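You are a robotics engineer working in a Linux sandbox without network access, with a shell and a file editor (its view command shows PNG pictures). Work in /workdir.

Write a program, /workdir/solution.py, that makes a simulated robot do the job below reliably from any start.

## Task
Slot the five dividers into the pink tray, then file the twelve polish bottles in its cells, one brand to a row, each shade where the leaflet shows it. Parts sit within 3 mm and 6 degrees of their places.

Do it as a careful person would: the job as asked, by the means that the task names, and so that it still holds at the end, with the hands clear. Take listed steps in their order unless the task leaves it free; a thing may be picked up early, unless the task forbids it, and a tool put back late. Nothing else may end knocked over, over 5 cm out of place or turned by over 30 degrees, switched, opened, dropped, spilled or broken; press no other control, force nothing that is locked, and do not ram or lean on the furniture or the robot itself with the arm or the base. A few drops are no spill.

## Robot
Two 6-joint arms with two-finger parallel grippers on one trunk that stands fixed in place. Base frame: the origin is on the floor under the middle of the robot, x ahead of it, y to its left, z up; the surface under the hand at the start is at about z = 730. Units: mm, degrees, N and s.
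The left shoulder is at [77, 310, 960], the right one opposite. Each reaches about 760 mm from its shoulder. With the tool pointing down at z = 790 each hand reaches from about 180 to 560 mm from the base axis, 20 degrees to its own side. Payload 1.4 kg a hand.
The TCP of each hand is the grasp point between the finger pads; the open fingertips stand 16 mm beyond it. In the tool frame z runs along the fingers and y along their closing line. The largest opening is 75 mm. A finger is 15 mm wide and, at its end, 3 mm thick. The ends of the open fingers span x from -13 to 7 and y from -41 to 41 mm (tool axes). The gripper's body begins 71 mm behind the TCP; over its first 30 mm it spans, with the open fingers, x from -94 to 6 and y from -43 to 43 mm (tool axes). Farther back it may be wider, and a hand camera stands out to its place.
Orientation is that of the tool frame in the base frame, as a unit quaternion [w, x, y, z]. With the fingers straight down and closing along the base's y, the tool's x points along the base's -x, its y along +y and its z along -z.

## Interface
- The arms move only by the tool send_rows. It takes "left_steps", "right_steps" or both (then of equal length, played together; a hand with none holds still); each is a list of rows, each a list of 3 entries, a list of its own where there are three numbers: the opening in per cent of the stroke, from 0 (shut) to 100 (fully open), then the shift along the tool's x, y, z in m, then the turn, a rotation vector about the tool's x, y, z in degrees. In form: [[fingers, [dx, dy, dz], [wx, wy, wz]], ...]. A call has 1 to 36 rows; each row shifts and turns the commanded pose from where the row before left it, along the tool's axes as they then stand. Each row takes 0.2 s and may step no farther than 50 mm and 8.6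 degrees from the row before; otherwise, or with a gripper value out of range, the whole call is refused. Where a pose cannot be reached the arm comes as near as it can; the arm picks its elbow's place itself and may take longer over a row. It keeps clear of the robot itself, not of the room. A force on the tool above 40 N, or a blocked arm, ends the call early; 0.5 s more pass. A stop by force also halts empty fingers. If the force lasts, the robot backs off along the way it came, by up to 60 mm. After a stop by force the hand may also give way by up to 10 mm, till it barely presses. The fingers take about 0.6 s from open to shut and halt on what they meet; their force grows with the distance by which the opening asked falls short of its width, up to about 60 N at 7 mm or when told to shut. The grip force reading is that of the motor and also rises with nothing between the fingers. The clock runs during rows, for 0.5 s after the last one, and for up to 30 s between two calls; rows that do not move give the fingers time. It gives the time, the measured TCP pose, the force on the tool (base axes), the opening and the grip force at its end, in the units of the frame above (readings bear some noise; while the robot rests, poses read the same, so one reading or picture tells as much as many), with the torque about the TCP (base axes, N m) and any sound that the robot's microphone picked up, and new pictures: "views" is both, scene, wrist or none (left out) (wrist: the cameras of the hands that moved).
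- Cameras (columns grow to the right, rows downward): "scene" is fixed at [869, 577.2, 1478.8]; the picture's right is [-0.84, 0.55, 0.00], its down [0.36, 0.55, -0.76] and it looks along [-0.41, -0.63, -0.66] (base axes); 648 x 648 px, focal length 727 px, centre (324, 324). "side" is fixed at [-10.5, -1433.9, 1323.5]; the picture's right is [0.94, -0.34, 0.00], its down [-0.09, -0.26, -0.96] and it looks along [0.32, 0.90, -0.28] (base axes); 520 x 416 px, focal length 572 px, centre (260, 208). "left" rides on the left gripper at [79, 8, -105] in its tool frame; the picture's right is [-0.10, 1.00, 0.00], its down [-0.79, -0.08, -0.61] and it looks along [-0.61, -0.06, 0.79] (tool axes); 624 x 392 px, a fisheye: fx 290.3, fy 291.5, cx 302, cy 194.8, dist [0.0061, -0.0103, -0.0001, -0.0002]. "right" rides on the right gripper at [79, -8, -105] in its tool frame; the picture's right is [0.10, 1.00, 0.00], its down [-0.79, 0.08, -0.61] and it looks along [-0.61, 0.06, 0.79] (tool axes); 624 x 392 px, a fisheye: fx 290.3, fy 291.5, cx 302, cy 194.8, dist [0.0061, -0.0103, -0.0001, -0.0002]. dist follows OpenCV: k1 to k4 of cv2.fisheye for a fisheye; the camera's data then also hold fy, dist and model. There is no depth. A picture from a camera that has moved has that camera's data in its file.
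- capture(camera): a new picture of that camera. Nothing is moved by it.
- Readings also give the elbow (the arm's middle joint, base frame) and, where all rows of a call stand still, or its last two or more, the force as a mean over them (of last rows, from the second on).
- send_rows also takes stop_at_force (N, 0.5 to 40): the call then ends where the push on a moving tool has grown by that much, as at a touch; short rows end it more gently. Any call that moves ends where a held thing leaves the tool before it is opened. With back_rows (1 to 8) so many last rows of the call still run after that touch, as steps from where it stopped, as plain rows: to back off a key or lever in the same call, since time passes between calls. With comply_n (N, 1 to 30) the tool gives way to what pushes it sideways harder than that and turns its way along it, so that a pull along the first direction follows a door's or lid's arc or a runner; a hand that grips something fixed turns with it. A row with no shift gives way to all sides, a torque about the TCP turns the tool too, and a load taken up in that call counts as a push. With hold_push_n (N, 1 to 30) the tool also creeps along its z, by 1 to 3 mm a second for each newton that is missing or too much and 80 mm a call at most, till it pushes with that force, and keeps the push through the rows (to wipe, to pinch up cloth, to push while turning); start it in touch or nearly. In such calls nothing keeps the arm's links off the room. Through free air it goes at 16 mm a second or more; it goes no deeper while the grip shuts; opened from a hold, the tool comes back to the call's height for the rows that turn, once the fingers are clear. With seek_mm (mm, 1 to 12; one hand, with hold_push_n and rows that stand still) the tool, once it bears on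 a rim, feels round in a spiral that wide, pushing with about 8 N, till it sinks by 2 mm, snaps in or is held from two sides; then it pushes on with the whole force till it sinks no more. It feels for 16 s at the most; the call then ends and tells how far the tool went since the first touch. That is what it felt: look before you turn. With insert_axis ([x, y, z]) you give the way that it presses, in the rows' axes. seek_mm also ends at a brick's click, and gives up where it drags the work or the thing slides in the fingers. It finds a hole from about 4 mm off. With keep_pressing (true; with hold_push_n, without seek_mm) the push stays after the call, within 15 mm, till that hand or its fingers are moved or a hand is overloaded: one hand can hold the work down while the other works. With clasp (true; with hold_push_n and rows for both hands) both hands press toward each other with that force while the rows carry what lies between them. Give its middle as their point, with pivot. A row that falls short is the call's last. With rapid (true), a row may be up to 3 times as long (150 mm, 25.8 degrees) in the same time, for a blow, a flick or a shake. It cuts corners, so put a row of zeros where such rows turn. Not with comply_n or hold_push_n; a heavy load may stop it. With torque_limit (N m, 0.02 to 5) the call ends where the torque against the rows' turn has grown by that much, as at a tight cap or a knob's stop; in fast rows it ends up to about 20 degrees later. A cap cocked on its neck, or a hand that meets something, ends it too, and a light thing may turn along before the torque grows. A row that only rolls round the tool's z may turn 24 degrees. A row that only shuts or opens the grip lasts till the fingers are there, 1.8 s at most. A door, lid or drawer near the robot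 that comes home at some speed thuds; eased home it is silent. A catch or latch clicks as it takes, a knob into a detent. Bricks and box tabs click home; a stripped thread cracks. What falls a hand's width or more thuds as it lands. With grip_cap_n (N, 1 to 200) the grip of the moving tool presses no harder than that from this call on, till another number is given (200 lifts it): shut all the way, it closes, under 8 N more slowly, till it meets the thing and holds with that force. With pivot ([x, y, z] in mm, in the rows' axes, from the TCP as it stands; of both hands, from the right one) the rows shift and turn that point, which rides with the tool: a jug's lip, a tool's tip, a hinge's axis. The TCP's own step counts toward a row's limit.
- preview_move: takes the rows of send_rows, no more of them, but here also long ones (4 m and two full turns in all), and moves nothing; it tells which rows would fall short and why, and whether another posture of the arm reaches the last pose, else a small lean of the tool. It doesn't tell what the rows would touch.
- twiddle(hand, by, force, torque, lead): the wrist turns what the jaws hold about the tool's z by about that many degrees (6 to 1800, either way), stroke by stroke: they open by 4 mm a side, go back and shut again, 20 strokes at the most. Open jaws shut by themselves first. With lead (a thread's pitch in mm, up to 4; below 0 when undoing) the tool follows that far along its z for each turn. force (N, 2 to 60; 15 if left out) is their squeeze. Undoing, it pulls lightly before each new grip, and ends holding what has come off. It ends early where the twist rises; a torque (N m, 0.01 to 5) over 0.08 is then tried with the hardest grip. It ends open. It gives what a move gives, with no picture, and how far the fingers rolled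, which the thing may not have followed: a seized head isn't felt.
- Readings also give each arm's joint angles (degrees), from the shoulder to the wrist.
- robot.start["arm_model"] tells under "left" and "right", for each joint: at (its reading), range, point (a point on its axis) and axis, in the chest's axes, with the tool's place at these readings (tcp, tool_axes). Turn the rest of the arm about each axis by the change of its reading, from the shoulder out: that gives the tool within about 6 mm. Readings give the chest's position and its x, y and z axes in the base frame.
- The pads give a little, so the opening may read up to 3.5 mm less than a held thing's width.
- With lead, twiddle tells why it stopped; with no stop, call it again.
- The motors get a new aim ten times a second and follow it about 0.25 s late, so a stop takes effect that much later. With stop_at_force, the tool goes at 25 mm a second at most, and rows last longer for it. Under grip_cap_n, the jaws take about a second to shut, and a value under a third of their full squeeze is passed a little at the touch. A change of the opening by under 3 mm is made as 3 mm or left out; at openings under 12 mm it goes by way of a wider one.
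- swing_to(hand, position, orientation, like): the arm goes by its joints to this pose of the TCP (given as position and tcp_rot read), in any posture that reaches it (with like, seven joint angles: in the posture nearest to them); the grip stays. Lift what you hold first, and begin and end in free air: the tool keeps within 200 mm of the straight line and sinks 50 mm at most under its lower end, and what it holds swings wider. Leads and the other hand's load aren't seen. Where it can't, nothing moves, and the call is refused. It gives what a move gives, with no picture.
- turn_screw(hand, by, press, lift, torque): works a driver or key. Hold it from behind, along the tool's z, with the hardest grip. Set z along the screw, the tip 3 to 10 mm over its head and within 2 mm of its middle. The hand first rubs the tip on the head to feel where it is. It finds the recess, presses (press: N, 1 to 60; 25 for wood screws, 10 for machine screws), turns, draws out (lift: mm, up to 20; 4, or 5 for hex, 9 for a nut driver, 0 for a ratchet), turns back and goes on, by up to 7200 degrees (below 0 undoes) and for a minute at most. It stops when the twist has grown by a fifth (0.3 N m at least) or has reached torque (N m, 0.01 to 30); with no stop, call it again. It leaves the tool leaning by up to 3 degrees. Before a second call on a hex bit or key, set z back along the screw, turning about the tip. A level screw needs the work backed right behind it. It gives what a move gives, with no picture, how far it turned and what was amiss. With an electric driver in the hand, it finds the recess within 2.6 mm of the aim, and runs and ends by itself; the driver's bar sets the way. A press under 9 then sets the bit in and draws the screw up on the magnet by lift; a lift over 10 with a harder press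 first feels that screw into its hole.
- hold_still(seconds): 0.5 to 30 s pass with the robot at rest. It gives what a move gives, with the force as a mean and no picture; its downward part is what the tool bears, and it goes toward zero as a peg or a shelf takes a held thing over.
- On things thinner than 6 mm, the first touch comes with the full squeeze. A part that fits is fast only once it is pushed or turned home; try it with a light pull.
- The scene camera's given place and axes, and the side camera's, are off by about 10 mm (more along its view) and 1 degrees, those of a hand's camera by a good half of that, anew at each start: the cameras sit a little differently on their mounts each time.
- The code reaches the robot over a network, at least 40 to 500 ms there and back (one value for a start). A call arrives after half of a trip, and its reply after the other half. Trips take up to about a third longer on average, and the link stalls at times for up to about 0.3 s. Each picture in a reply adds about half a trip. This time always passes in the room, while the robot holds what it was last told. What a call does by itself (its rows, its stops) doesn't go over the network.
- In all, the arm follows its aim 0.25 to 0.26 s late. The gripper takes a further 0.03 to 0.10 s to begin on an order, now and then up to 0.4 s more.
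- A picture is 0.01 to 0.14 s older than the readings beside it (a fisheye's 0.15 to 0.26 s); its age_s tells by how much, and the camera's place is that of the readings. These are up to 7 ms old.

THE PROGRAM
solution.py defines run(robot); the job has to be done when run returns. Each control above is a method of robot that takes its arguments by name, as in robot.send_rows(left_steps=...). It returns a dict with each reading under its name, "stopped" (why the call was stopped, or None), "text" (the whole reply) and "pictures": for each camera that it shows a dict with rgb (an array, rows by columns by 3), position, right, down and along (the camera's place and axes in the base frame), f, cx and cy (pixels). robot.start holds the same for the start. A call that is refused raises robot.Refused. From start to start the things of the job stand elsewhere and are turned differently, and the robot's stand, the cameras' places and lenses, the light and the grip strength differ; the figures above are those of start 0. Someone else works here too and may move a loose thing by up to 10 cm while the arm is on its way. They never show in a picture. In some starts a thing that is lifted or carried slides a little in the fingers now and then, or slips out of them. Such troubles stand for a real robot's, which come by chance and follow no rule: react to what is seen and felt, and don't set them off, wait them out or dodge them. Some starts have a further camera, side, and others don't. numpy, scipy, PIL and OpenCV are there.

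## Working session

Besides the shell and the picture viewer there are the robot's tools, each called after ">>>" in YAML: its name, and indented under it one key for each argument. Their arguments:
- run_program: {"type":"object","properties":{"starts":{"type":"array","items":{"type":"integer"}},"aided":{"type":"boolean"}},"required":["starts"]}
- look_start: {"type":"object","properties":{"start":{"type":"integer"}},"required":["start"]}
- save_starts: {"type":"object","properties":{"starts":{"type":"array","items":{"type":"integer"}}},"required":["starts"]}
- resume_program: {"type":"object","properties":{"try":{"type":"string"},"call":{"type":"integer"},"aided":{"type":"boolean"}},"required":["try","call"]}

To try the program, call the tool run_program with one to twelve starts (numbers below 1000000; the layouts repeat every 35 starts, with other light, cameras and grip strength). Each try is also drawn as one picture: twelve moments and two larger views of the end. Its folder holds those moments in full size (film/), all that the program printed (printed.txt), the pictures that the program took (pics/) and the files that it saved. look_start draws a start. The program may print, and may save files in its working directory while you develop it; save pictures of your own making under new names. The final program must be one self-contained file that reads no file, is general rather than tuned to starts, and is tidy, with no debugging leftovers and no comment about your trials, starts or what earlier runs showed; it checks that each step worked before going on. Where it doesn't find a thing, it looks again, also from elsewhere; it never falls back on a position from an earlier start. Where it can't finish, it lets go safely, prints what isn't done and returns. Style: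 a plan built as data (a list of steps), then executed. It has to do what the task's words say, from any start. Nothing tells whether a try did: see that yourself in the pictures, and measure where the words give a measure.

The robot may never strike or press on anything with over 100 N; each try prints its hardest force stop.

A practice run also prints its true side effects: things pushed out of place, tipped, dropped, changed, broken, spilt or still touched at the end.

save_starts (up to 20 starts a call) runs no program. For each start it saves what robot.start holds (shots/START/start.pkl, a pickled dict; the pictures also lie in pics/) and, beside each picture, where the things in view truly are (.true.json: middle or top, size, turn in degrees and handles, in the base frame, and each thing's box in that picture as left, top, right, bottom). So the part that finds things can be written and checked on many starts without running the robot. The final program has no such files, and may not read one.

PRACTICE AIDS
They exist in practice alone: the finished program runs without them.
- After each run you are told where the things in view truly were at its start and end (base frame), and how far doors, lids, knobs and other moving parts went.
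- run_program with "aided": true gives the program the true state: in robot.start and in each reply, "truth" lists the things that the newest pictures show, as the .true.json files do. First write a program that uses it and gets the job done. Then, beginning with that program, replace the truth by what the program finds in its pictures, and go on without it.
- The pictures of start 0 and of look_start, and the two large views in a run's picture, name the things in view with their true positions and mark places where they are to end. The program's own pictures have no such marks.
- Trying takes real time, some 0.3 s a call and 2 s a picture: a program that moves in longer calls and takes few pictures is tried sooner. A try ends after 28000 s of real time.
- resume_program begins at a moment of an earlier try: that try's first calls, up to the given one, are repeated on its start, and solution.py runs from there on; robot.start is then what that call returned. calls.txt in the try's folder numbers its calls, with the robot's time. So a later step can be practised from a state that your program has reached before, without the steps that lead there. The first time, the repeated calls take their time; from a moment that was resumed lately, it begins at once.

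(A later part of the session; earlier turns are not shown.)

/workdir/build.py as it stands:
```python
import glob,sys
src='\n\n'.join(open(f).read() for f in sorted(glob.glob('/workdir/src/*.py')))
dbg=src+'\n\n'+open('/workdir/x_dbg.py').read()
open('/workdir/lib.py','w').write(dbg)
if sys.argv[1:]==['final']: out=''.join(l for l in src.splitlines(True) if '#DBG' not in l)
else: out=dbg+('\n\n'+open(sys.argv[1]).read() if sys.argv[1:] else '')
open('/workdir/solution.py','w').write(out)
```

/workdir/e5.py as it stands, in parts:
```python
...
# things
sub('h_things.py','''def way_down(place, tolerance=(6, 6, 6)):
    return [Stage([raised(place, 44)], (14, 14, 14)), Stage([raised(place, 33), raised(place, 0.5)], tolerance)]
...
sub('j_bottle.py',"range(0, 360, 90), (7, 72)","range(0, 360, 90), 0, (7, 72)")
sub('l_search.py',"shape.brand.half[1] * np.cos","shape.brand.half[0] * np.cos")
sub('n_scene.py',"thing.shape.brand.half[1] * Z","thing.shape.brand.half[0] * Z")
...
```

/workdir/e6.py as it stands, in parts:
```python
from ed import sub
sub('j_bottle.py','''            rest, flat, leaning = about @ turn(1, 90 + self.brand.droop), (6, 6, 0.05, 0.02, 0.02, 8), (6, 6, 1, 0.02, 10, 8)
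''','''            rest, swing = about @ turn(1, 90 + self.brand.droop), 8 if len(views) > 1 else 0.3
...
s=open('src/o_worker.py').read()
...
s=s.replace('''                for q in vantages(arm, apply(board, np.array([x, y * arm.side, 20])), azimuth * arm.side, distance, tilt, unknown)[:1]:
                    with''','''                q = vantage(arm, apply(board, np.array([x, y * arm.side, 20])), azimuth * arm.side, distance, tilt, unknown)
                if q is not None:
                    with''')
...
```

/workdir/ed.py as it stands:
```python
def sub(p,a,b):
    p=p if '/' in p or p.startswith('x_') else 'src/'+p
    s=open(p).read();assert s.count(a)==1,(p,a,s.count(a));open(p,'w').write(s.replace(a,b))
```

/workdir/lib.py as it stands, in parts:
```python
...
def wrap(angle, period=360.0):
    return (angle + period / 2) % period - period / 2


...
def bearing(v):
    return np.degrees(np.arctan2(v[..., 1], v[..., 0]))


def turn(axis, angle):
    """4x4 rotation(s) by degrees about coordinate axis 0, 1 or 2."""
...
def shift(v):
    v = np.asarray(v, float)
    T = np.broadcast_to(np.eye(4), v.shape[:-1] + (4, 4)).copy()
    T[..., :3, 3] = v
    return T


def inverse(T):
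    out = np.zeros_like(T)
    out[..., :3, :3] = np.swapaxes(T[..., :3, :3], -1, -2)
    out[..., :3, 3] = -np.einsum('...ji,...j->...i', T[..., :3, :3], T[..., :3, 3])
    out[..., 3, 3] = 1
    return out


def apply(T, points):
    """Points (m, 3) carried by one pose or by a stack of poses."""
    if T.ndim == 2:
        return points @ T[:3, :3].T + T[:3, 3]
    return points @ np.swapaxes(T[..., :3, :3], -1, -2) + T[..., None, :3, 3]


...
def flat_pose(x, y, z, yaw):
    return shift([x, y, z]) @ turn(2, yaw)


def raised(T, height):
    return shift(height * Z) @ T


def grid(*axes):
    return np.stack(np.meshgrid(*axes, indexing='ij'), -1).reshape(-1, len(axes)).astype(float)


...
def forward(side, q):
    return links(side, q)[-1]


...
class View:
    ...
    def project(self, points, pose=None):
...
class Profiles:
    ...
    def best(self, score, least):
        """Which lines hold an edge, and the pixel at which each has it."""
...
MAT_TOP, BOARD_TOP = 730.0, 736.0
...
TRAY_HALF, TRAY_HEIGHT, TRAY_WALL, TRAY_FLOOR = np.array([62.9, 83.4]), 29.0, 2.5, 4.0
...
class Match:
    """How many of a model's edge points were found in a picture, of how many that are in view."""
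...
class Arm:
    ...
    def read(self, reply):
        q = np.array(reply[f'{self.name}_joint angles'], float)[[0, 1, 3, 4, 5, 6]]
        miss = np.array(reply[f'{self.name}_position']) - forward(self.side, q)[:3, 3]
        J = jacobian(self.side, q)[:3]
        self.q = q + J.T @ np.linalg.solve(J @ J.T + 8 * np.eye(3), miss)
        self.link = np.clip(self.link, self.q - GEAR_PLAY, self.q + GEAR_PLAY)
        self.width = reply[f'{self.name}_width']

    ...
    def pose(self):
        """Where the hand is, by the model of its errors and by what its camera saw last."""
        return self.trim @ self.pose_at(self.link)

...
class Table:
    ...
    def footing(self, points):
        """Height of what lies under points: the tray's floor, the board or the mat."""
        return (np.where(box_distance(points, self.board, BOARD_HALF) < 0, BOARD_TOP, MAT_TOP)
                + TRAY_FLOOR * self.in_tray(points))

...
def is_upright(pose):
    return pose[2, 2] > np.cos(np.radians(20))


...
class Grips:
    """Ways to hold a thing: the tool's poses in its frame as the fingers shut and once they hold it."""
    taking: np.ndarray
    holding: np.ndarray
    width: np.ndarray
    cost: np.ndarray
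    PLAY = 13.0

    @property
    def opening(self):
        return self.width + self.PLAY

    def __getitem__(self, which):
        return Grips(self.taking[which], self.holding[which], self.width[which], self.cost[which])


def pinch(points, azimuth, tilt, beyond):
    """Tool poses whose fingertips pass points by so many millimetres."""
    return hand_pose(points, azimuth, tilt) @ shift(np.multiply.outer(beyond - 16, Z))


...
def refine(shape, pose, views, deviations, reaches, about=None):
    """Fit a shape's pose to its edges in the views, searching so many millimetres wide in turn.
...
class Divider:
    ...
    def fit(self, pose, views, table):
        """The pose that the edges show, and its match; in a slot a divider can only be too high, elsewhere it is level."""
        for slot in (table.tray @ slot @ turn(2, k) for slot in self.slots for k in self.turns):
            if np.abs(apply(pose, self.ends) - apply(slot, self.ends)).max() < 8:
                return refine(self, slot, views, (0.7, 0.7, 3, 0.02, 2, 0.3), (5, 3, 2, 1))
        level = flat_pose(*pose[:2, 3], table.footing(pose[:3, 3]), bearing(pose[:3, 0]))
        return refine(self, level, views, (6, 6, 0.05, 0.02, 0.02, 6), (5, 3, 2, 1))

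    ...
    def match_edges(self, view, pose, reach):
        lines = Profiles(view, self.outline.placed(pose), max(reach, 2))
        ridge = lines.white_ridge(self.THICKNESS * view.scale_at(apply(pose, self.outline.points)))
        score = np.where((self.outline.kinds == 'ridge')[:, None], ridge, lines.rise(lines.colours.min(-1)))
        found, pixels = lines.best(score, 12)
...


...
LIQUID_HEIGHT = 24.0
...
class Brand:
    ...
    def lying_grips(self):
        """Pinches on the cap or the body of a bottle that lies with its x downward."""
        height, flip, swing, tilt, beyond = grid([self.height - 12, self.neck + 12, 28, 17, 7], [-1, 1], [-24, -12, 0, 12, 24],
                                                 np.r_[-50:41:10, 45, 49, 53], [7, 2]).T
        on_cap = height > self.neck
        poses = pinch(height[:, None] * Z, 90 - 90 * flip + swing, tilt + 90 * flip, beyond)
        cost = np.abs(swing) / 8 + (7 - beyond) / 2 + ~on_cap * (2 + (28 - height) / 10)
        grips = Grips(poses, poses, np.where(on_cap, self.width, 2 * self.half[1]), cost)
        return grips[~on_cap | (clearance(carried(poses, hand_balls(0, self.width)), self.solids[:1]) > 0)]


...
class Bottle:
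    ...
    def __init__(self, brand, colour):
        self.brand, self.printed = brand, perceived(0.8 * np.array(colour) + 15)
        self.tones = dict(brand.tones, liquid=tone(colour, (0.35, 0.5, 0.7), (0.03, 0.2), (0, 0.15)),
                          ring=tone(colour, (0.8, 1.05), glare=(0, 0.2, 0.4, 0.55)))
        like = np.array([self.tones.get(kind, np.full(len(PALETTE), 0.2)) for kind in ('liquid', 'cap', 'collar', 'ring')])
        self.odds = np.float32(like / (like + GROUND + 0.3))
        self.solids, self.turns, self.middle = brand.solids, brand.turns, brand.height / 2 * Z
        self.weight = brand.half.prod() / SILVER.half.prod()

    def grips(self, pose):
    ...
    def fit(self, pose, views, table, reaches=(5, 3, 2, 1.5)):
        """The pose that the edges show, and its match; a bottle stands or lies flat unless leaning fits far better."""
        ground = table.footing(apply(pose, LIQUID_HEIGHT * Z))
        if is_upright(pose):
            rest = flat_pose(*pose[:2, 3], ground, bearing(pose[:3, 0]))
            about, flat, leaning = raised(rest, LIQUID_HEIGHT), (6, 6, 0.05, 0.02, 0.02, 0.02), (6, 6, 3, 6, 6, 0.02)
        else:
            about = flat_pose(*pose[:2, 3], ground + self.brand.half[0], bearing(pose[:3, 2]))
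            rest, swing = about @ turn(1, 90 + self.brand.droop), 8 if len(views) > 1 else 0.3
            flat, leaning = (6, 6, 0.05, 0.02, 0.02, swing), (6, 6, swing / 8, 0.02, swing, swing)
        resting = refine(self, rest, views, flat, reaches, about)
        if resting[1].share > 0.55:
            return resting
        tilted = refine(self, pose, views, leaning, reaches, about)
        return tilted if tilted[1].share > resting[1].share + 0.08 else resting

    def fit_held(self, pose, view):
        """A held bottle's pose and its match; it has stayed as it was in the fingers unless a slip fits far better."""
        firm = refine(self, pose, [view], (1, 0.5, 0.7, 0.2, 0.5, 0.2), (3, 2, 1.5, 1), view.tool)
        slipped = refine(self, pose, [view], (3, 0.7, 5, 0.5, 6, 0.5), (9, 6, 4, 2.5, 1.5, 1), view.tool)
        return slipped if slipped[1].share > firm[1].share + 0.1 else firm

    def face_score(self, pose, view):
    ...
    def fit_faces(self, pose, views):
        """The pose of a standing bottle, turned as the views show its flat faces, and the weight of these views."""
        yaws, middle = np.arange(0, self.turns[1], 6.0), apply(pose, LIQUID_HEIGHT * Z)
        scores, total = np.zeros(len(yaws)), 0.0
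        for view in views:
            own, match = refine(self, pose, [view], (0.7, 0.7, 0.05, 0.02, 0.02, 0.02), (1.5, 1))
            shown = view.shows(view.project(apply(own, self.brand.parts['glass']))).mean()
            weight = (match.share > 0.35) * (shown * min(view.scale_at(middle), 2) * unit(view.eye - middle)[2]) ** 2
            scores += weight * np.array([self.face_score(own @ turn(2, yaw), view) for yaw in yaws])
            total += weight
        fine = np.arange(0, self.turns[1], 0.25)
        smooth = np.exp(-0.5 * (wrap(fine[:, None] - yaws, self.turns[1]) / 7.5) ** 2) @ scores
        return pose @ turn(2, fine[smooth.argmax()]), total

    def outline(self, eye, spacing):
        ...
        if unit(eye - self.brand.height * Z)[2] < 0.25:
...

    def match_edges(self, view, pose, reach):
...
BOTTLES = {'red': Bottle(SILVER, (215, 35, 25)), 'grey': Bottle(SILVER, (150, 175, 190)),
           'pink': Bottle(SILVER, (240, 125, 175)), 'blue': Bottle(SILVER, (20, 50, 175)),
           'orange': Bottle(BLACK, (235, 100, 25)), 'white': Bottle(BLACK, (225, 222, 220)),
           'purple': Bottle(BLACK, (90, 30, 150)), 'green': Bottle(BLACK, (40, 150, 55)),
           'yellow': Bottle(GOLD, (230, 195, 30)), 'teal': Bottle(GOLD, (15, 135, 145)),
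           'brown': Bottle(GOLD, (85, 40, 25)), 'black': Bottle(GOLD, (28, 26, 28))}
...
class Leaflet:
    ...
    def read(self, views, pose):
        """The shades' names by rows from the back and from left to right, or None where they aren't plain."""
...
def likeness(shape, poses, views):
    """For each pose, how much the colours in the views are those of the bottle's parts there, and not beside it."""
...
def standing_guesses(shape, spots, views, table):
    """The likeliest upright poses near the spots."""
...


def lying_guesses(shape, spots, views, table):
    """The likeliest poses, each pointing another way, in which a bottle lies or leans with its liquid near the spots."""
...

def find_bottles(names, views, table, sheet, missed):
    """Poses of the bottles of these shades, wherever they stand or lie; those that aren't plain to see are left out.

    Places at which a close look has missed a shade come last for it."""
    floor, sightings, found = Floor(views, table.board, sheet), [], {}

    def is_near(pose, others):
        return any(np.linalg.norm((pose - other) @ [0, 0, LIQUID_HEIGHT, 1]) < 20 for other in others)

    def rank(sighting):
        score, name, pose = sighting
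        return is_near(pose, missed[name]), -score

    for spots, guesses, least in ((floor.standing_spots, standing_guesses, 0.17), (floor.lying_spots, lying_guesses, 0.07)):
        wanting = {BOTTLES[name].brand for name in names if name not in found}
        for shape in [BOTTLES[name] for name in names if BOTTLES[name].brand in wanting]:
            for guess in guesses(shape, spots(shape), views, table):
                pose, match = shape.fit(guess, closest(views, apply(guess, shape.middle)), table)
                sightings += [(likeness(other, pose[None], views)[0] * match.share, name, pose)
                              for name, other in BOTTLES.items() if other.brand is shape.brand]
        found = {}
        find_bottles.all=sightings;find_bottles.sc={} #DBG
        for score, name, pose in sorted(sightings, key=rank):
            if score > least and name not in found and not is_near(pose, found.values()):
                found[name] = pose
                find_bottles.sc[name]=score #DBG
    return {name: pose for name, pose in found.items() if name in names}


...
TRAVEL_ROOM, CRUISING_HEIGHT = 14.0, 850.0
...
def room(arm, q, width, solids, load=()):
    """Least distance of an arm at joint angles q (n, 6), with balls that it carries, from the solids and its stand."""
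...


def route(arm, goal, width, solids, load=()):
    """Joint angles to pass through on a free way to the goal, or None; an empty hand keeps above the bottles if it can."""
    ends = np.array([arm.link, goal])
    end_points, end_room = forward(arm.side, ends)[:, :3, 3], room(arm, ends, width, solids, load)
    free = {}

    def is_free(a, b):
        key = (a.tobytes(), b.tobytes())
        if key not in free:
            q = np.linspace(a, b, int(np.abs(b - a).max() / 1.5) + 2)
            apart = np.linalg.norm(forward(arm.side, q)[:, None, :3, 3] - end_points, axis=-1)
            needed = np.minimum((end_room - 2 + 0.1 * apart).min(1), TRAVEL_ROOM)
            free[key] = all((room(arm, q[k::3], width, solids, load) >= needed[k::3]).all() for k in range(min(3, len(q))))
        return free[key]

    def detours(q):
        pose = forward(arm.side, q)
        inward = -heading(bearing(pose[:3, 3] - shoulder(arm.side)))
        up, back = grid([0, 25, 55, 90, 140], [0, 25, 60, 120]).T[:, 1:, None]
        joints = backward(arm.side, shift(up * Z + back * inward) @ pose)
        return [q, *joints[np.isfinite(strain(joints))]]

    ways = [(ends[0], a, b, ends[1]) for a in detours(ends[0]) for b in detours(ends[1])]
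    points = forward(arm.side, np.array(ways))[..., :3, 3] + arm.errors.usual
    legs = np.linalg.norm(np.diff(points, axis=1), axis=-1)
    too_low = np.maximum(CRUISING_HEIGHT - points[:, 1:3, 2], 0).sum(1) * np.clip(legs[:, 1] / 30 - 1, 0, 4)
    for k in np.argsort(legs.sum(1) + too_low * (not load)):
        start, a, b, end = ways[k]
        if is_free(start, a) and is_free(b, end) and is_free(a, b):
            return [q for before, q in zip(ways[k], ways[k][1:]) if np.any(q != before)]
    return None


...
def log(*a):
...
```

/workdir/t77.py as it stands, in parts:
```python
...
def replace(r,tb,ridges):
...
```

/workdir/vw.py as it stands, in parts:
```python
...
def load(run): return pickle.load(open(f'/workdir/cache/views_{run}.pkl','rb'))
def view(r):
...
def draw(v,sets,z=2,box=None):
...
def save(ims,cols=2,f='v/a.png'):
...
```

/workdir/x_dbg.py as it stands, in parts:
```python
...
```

View /workdir/v/a.png

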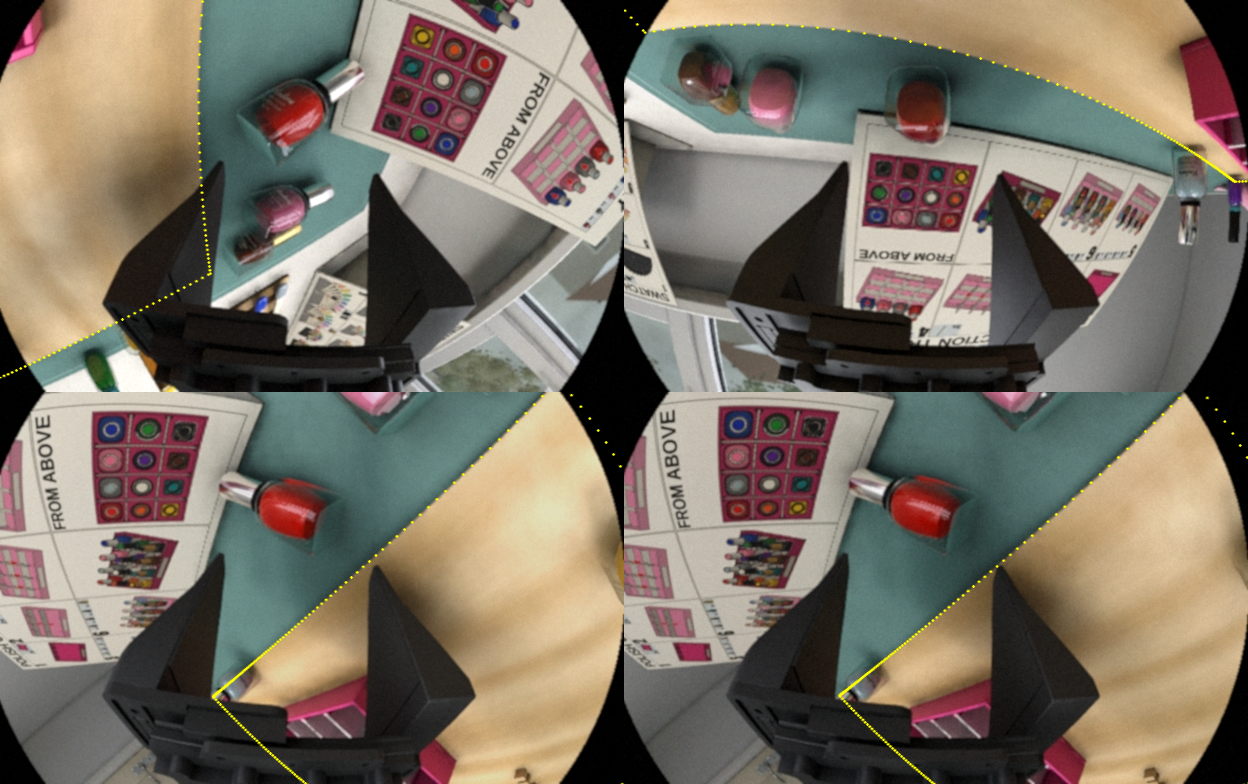

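```bash
cd /workdir && export OMP_NUM_THREADS=1 OPENBLAS_NUM_THREADS=1; cp -r src src_bak6; cat ed.py; cat > e7.py <<'E'
from ed import sub
# grips with their own opening
sub('h_things','''    """Ways to hold a thing: the tool's poses in its frame as the fingers shut and once they hold it."""
    taking: np.ndarray
    holding: np.ndarray
    width: np.ndarray
    cost: np.ndarray
    PLAY = 13.0

    @property
    def opening(self):
        return self.width + self.PLAY

    def __getitem__(self, which):
        return Grips(self.taking[which], self.holding[which], self.width[which], self.cost[which])
''','''    """Ways to hold a thing: the tool's poses in its frame as the fingers shut and once they hold it, the width
    between the fingers then, and how much wider they come to it."""
    taking: np.ndarray
    holding: np.ndarray
    width: np.ndarray
    cost: np.ndarray
    play: np.ndarray = 13.0

    @property
    def opening(self):
        return self.width + self.play

    def __getitem__(self, which):
        numbers = np.broadcast_arrays(self.width, self.cost, self.play)
        return Grips(self.taking[which], self.holding[which], *(values[which] for values in numbers))
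''')
sub('j_bottle','''        """Pinches on the cap or the body of a bottle that lies with its x downward."""
        height, flip, swing, tilt, beyond = grid([self.height - 12, self.neck + 12, 28, 17, 7], [-1, 1], [-24, -12, 0, 12, 24],
                                                 np.r_[-50:41:10, 45, 49, 53], [7, 2]).T
        on_cap = height > self.neck
        poses = pinch(height[:, None] * Z, 90 - 90 * flip + swing, tilt + 90 * flip, beyond)
        cost = np.abs(swing) / 8 + (7 - beyond) / 2 + ~on_cap * (2 + (28 - height) / 10)
        grips = Grips(poses, poses, np.where(on_cap, self.width, 2 * self.half[1]), cost)
''','''        """Pinches on the cap or the body of a bottle that lies with its x downward; the fingertips alone reach a far one."""
        rolls, caps = [-24, -12, 0, 12, 24], [self.height - 12, self.neck + 12]
        usual = grid([*caps, 28, 17, 7], [-1, 1], rolls, np.r_[-50:41:10, 45, 49, 53], [7, 2], [0], [13])
        by_the_foot = grid([17, 7], [1], rolls, [45, 49, 53, 56], [2], [5], [13])
        from_the_side = grid(caps, [-1, 1], [-39, -35, 35, 39], np.arange(-20, 41, 10), [2], [0], [7])
        height, flip, roll, tilt, beyond, lift, play = np.vstack([usual, by_the_foot, from_the_side]).T
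        on_cap = height > self.neck
        poses = pinch(np.c_[-lift, 0 * lift, height], 90 - 90 * flip + roll, tilt + 90 * flip, beyond)
        cost = np.abs(roll) / 8 + (7 - beyond + lift + 13 - play) / 2 + ~on_cap * (2 + (28 - height) / 10)
        grips = Grips(poses, poses, np.where(on_cap, self.width, 2 * self.half[1]), cost, play)
''')
sub('j_bottle','''        """The pose that the edges show, and its match; a bottle stands or lies flat unless leaning fits far better."""
        ground = table.footing(apply(pose, LIQUID_HEIGHT * Z))
        if is_upright(pose):
            rest = flat_pose(*pose[:2, 3], ground, bearing(pose[:3, 0]))
            about, flat, leaning = raised(rest, LIQUID_HEIGHT), (6, 6, 0.05, 0.02, 0.02, 0.02), (6, 6, 3, 6, 6, 0.02)
        else:
            about = flat_pose(*pose[:2, 3], ground + self.brand.half[0], bearing(pose[:3, 2]))
            rest, swing = about @ turn(1, 90 + self.brand.droop), 8 if len(views) > 1 else 0.3
            flat, leaning = (6, 6, 0.05, 0.02, 0.02, swing), (6, 6, swing / 8, 0.02, swing, swing)
        resting = refine(self, rest, views, flat, reaches, about)
        if resting[1].share > 0.55:
            return resting
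        tilted = refine(self, pose, views, leaning, reaches, about)
        return tilted if tilted[1].share > resting[1].share + 0.08 else resting
''','''        """The pose that the edges show, and its match; a bottle stands or lies flat unless it is plainly propped up.

        A single view tells only where on the table it is."""
        ground, swing = table.footing(apply(pose, LIQUID_HEIGHT * Z)), 8 if len(views) > 1 else 0.1
        if is_upright(pose):
            rest = flat_pose(*pose[:2, 3], ground, bearing(pose[:3, 0]))
            about, flat, leaning = raised(rest, LIQUID_HEIGHT), (6, 6, 0.05, 0.02, 0.02, 0.02), (6, 6, swing / 3, swing, swing, 0.02)
        else:
            about = flat_pose(*pose[:2, 3], ground + self.brand.half[0], bearing(pose[:3, 2]))
            rest = about @ turn(1, 90 + self.brand.droop)
            flat, leaning = (6, 6, 0.05, 0.02, 0.02, swing), (6, 6, swing / 8, 0.02, swing, swing)
        resting, rest_match = refine(self, rest, views, flat, reaches, about)
        if rest_match.share < 0.55:
            propped, match = refine(self, pose, views, leaning, reaches, about)
            rise = apply(propped, self.axis) - apply(resting, self.axis)
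            if match.share > rest_match.share + 0.08 and max(np.linalg.norm(rise[1] - rise[0]) / 6, rise[:, 2].max() / 4) > 1:
                return propped, match
        return resting, rest_match
''')
sub('j_bottle','''        self.solids, self.turns, self.middle = brand.solids, brand.turns, brand.height / 2 * Z
''','''        self.solids, self.turns, self.middle = brand.solids, brand.turns, brand.height / 2 * Z
        self.axis = grid([0], [0], [0, brand.height])
''')
sub('j_bottle','''        """A held bottle's pose and its match; it has stayed as it was in the fingers unless a slip fits far better."""
        firm = refine(self, pose, [view], (1, 0.5, 0.7, 0.2, 0.5, 0.2), (3, 2, 1.5, 1), view.tool)
        slipped = refine(self, pose, [view], (3, 0.7, 5, 0.5, 6, 0.5), (9, 6, 4, 2.5, 1.5, 1), view.tool)
        return slipped if slipped[1].share > firm[1].share + 0.1 else firm
''','''        """A held bottle's pose and its match; it has stayed as it was in the fingers unless that fits badly.

        Down among the dividers too little of it shows to tell."""
        if pose[2, 3] < BOARD_TOP + TRAY_HEIGHT:
            return pose, Match(0, 0)
        firm = refine(self, pose, [view], (0.7, 0.5, 0.5, 0.2, 0.3, 0.2), (3, 2, 1.5, 1), view.tool)
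        if firm[1].share > 0.42:
            return firm
        slips = [refine(self, view.tool @ turn(1, swing) @ inverse(view.tool) @ pose, [view], (3, 0.7, 5, 0.5, 6, 0.5),
                        (9, 6, 4, 2.5, 1.5, 1), view.tool) for swing in (0, -12, 12)]
        slipped = max(slips, key=lambda fit: fit[1].share)
        return slipped if slipped[1].share > firm[1].share + 0.2 else firm
''')
sub('j_bottle','''        return pose @ turn(2, fine[smooth.argmax()]), total
''','''        return pose @ turn(2, wrap(fine[smooth.argmax()], self.turns[1])), total
''')
sub('l_search','''def find_bottles(names''','''def find_near(shape, point, views, table):
    """The pose in which close views best show a bottle that has its liquid near a point."""
    guesses = standing_guesses(shape, point[None], views, table) + lying_guesses(shape, [point], views, table)
    fits = [shape.fit(guess, views, table, (7, 5, 3, 2, 1.5)) for guess in guesses]
    return max(fits, key=lambda fit: likeness(shape, fit[0][None], views)[0] * fit[1].share)[0]


def find_bottles(names''')
# routes that make do with less room
sub('m_space','''    free = {}

    def is_free(a, b):
        key = (a.tobytes(), b.tobytes())
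        if key not in free:
            q = np.linspace(a, b, int(np.abs(b - a).max() / 1.5) + 2)
            apart = np.linalg.norm(forward(arm.side, q)[:, None, :3, 3] - end_points, axis=-1)
            needed = np.minimum((end_room - 2 + 0.1 * apart).min(1), TRAVEL_ROOM)
            free[key] = all((room(arm, q[k::3], width, solids, load) >= needed[k::3]).all() for k in range(min(3, len(q))))
        return free[key]
''','''    free = {}

    def is_free(a, b, wanted):
        key = (a.tobytes(), b.tobytes(), wanted)
        if key not in free:
            q = np.linspace(a, b, int(np.abs(b - a).max() / 1.5) + 2)
            apart = np.linalg.norm(forward(arm.side, q)[:, None, :3, 3] - end_points, axis=-1)
            needed = np.minimum((end_room - 2 + wanted / 140 * apart).min(1), wanted)
            free[key] = all((room(arm, q[k::3], width, solids, load) >= needed[k::3]).all() for k in range(min(3, len(q))))
        return free[key]
''')
sub('m_space','''    for k in np.argsort(legs.sum(1) + too_low * (not load)):
        start, a, b, end = ways[k]
        if is_free(start, a) and is_free(b, end) and is_free(a, b):
''','''    for wanted, k in itertools.product((TRAVEL_ROOM, 8, 3), np.argsort(legs.sum(1) + too_low * (not load))):
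        start, a, b, end = ways[k]
        if is_free(start, a, wanted) and is_free(b, end, wanted) and is_free(a, b, wanted):
''')
E
python3 e7.py && python3 build.py && cat > t99.py <<'E'
"""examine groups and in-tray looks against truth"""
import sys,re,glob
from vw import *
np.set_printoptions(precision=1,suppress=True,linewidth=220)
class TB(Table):
    def __init__(s,r): s.board,s.tray=r['board'],r['t1']
for run in sys.argv[1:]:
    R={r['n']:r for r in load(run)};H=dict(pickle.load(open(f'cache/truth_{run}.pkl','rb')))
    T0=[t for t in H[min(H)] if 'divider' in t['name']];r0=[r for r in R.values() if r['things']][0]
    off=np.mean([r0['things'][k][:2,3] for k in r0['things'] if 'divider' in k],0)-np.mean([t['centre'][:2] for t in T0],0)
    for l in open(f'runs/{run}/log.txt'):
        w=l.split()
        if len(w)>2 and w[1]=='recognise' and w[2] in BOTTLES and int(w[0]) in R:
            n=int(w[0]);r=R[n];p=r['things'][w[2]];b=BOTTLES[w[2]]
            if 'examine' not in r['by'] or p is None or is_upright(p): continue
            V=[view(R[k]) for k in sorted(k for k in R if k<=n)[-3:]];tb=TB(r)
            a=b.fit(p,V,tb);g=b.fit(find_near(b,apply(p,24*Z),V,tb),V,tb)
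            t=min([t for t in H[n] if 'bottle' in t['name']],key=lambda t:np.linalg.norm(t['centre'][:2]+off-apply(p,b.middle)[:2]))
            def e(f): return '%s %.0f/%.0f %.2f'%(apply(f[0],b.middle)-t['centre']-np.r_[off,0],wrap(bearing(f[0][:3,2])-t['yaw'],90),np.degrees(np.arccos(f[0][2,2])),f[1].share)
            print(run[4:],n,w[2],'tilt',t['tilt'],'| fit',e(a),'| near',e(g),'%.2f'%likeness(b,g[0][None],V)[0])
E
python3 t99.py 026_start12 026_start1 026_start5 026_start19 026_start8 026_start0
```

```text
def sub(p,a,b):
    p=p if '/' in p or p.startswith('x_') else 'src/'+p
    s=open(p).read();assert s.count(a)==1,(p,a,s.count(a));open(p,'w').write(s.replace(a,b))Traceback (most recent call last):
  File "/workdir/e7.py", line 3, in <module>
    sub('h_things','''    """Ways to hold a thing: the tool's poses in its frame as the fingers shut and once they hold it."""
    ~~~^^^^^^^^^^^^^^^^^^^^^^^^^^^^^^^^^^^^^^^^^^^^^^^^^^^^^^^^^^^^^^^^^^^^^^^^^^^^^^^^^^^^^^^^^^^^^^^^^^^^^^^^^^^^^^^^^^^^^^^
        taking: np.ndarray
        ^^^^^^^^^^^^^^^^^^
    ...<25 lines>...
            return Grips(self.taking[which], self.holding[which], *(values[which] for values in numbers))
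            ^^^^^^^^^^^^^^^^^^^^^^^^^^^^^^^^^^^^^^^^^^^^^^^^^^^^^^^^^^^^^^^^^^^^^^^^^^^^^^^^^^^^^^^^^^^^^
    ''')
    ^^^^
  File "/workdir/ed.py", line 3, in sub
    s=open(p).read();assert s.count(a)==1,(p,a,s.count(a));open(p,'w').write(s.replace(a,b))
      ~~~~^^^
FileNotFoundError: [Errno 2] No such file or directory: 'src/h_things'
python3.13: can't open file '/workdir/t99.py': [Errno 2] No such file or directory
```

```bash
cd /workdir && export OMP_NUM_THREADS=1 OPENBLAS_NUM_THREADS=1; cat > ed.py <<'E'
def sub(p,a,b):
    p=p if p.endswith('.py') else p+'.py'
    p=p if '/' in p or p.startswith('x_') else 'src/'+p
    s=open(p).read();assert s.count(a)==1,(p,a,s.count(a));open(p,'w').write(s.replace(a,b))
E
python3 e7.py && python3 build.py; cat > t99.py <<'E'
"""examine groups and in-tray looks against truth"""
import sys,re,glob
from vw import *
np.set_printoptions(precision=0,suppress=True,linewidth=220)
class TB(Table):
    def __init__(s,r): s.board,s.tray=r['board'],r['t1']
for run in sys.argv[1:]:
    R={r['n']:r for r in load(run)};H=dict(pickle.load(open(f'cache/truth_{run}.pkl','rb')))
    T0=[t for t in H[min(H)] if 'divider' in t['name']];r0=[r for r in R.values() if r['things']][0]
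    off=np.mean([r0['things'][k][:2,3] for k in r0['things'] if 'divider' in k],0)-np.mean([t['centre'][:2] for t in T0],0)
    for l in open(f'runs/{run}/log.txt'):
        w=l.split()
        if len(w)>2 and w[1]=='recognise' and w[2] in BOTTLES and int(w[0]) in R:
            n=int(w[0]);r=R[n];p=r['things'][w[2]];b=BOTTLES[w[2]]
            if 'examine' not in r['by'] or p is None or is_upright(p): continue
            V=[view(R[k]) for k in sorted(k for k in R if k<=n)[-3:]];tb=TB(r)
            a=b.fit(p,V,tb);g=b.fit(find_near(b,apply(p,24*Z),V,tb),V,tb)
            t=min([t for t in H[n] if 'bottle' in t['name']],key=lambda t:np.linalg.norm(t['centre'][:2]+off-apply(p,b.middle)[:2]))
            def e(f): return '%s %.0f/%.0f %.2f'%(apply(f[0],b.middle)-t['centre']-np.r_[off,0],wrap(bearing(f[0][:3,2])-t['yaw'],90),np.degrees(np.arccos(f[0][2,2])),f[1].share)
            print(run[9:],n,w[2],t['tilt'],'| fit',e(a),'| near',e(g),'%.2f'%likeness(b,g[0][None],V)[0])
E
python3 t99.py 026_start12 026_start1 026_start5 026_start19 026_start8 026_start0 | sed -E 's/ +/ /g; s/\.([] ])/\1/g'
```

```text
12 156 pink 91 | fit [ 1 -2 -1] -34/91 0.27 | near [ 0 -2 -1] -33/91 0.28 0.52
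12 163 red 91 | fit [ 5 -6 -1] 25/91 0.19 | near [-0 -6 3] 18/84 0.26 0.50
12 195 red 91 | fit [ 2 -4 -1] 30/95 0.30 | near [ 2 -3 -1] 32/91 0.21 0.54
12 203 red 91 | fit [ 3 -1 -1] 28/91 0.19 | near [ 2 -4 0] 30/95 0.31 0.53
12 211 red 91 | fit [ 8 -0 -1] 34/91 0.20 | near [-0 -2 2] 43/86 0.27 0.59
12 275 red 91 | fit [ 5 -5 -1] 24/91 0.21 | near [ 2 -3 -1] 32/91 0.21 0.54
12 307 red 91 | fit [ 3 -3 -0] 30/95 0.31 | near [ -0 -10 3] -14/86 0.22 0.49
12 328 red 91 | fit [ 1 1 -1] -31/91 0.53 | near [ 1 1 -1] -31/91 0.52 0.56
12 349 brown 90 | fit [ 2 -2 -0] -2/90 0.26 | near [-0 -3 -0] 7/90 0.16 0.37
12 369 brown 90 | fit [-0 0 -0] 18/90 0.58 | near [-0 0 -0] 18/90 0.59 0.49
12 402 pink 91 | fit [ 1 0 -1] -31/91 0.54 | near [ 1 0 -1] -31/91 0.54 0.55
1 149 grey 91 | fit [ 2 -1 -0] 1/91 0.52 | near [ 2 -1 -0] 1/91 0.52 0.43
1 156 red 91 | fit [-1 0 -0] 3/91 0.36 | near [-1 1 -0] 6/91 0.26 0.52
1 183 red 91 | fit [-1 1 -0] 1/91 0.36 | near [-1 -1 -0] -4/91 0.33 0.49
1 202 red 91 | fit [ 1 0 -0] 1/91 0.56 | near [ 1 0 -0] 1/91 0.58 0.54
1 223 white 94 | fit [ 1 -0 -0] 19/94 0.62 | near [ 1 -0 -0] 19/94 0.61 0.48
1 241 white 94 | fit [ 1 0 -0] 20/94 0.66 | near [ 1 0 -0] 20/94 0.67 0.47
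5 116 grey 91 | fit [ 3 1 -0] -5/91 0.25 | near [ 3 1 -0] -5/91 0.28 0.44
5 174 pink 91 | fit [ 0 -1 -0] -0/91 0.41 | near [ 0 -1 -0] 0/91 0.42 0.60
5 210 pink 91 | fit [ 0 1 -0] 2/91 0.52 | near [ 0 1 -0] 2/91 0.55 0.55
5 585 grey 91 | fit [ 2 0 -0] -4/91 0.51 | near [ 2 0 -0] -3/91 0.54 0.47
5 607 grey 91 | fit [-0 -0 -0] -2/91 0.46 | near [-0 -0 -0] -2/91 0.46 0.61
19 145 green 94 | fit [ 1 -1 -0] 1/94 0.47 | near [ 1 -1 -0] 1/94 0.48 0.52
19 153 green 94 | fit [ 0 -1 -0] 1/94 0.51 | near [ 0 -1 -0] 1/94 0.49 0.54
19 203 green 94 | fit [ 1 0 -0] 1/94 0.68 | near [ 1 0 -0] 1/94 0.69 0.62
19 224 yellow 69 | fit [ 0 -1 0] 1/70 0.71 | near [ 0 -1 0] 1/70 0.71 0.50
19 262 yellow 90 | fit [ 1 -0 -0] 38/90 0.61 | near [ 1 -0 -0] 38/90 0.60 0.47
8 123 white 94 | fit [ 1 -2 -0] 12/94 0.40 | near [ 1 -2 -0] 12/94 0.42 0.43
8 142 white 94 | fit [ 1 -0 -0] -20/94 0.48 | near [ 1 -0 -0] -19/94 0.48 0.50
8 160 green 94 | fit [ 1 -1 -0] -7/94 0.60 | near [ 1 -1 -0] -7/94 0.60 0.56
8 178 green 94 | fit [ 1 -1 -0] -6/94 0.54 | near [ 1 -1 -0] -6/94 0.56 0.58
8 346 pink 0 | fit [ 14 137 -33] 32/91 0.07 | near [ 6 136 -33] 23/91 0.10 0.47
8 378 pink 0 | fit [ 27 110 -33] -41/91 0.10 | near [ 47 88 -33] -15/91 0.15 0.42
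8 410 pink 0 | fit [ 16 144 -33] 36/91 0.07 | near [ 37 118 -33] 11/91 0.16 0.42
8 442 pink 0 | fit [ 18 151 -33] 33/91 0.09 | near [ 6 136 -33] 19/91 0.10 0.46
0 147 pink 0 | fit [ 1 114 -27] -11/91 0.12 | near [-22 121 -27] -37/91 0.11 0.46
```

```bash
cd /workdir && export OMP_NUM_THREADS=1 OPENBLAS_NUM_THREADS=1; cat > t100.py <<'E'
import sys
from vw import *
np.set_printoptions(precision=1,suppress=True,linewidth=220)
run,name=sys.argv[1:3];ns=[int(a) for a in sys.argv[3:]];R={r['n']:r for r in load(run)};b=BOTTLES[name];ims=[]
p=R[ns[0]]['things'][name]
for n in ns:
    r=R[n];v=view(r);best=None
    for yaw in range(-30,31,10):
      for dx,dy in ((0,0),(4,0),(-4,0),(0,4),(0,-4)):
        about=flat_pose(*(apply(p,24*Z)[:2]+[dx,dy]),745.5,bearing(p[:3,2])+yaw);rest=about@turn(1,91)@shift(-24*Z)
        f=refine(b,rest,[v],(6,6,.05,.02,.02,8),(5,3,2,1.5),about)
        if best is None or f[1].share>best[1].share: best=f
    q=best[0];print(n,r['arm'],apply(q,24*Z),'%.0f'%bearing(q[:3,2]),'%.2f'%best[1].share,'eye',v.eye)
    c=v.project(apply(q,b.middle)).astype(int);h=65;x0,y0=np.clip(c[0]-h,0,624-2*h),np.clip(c[1]-h,0,392-2*h)
    o=b.outline(apply(inverse(q),v.eye),2);pts,px,nr,e=b.match_edges(v,q,3)
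    ims+=[draw(v,[(apply(q,o.points),(0,255,0)),(px,(0,0,255))],4,(x0,y0,x0+2*h,y0+2*h))]
save(ims,3)
E
python3 t100.py 026_start12 red 191 193 195
```

```text
191 right [ 695.1 -138.8  745.5] 28 0.53 eye [588.7 -60.  851.9]
193 right [ 701.6 -135.3  745.5] 21 0.35 eye [ 541.8 -175.6  800.2]
195 right [ 692.9 -132.1  745.5] 25 0.55 eye [ 647.7 -235.9  873.6]
```

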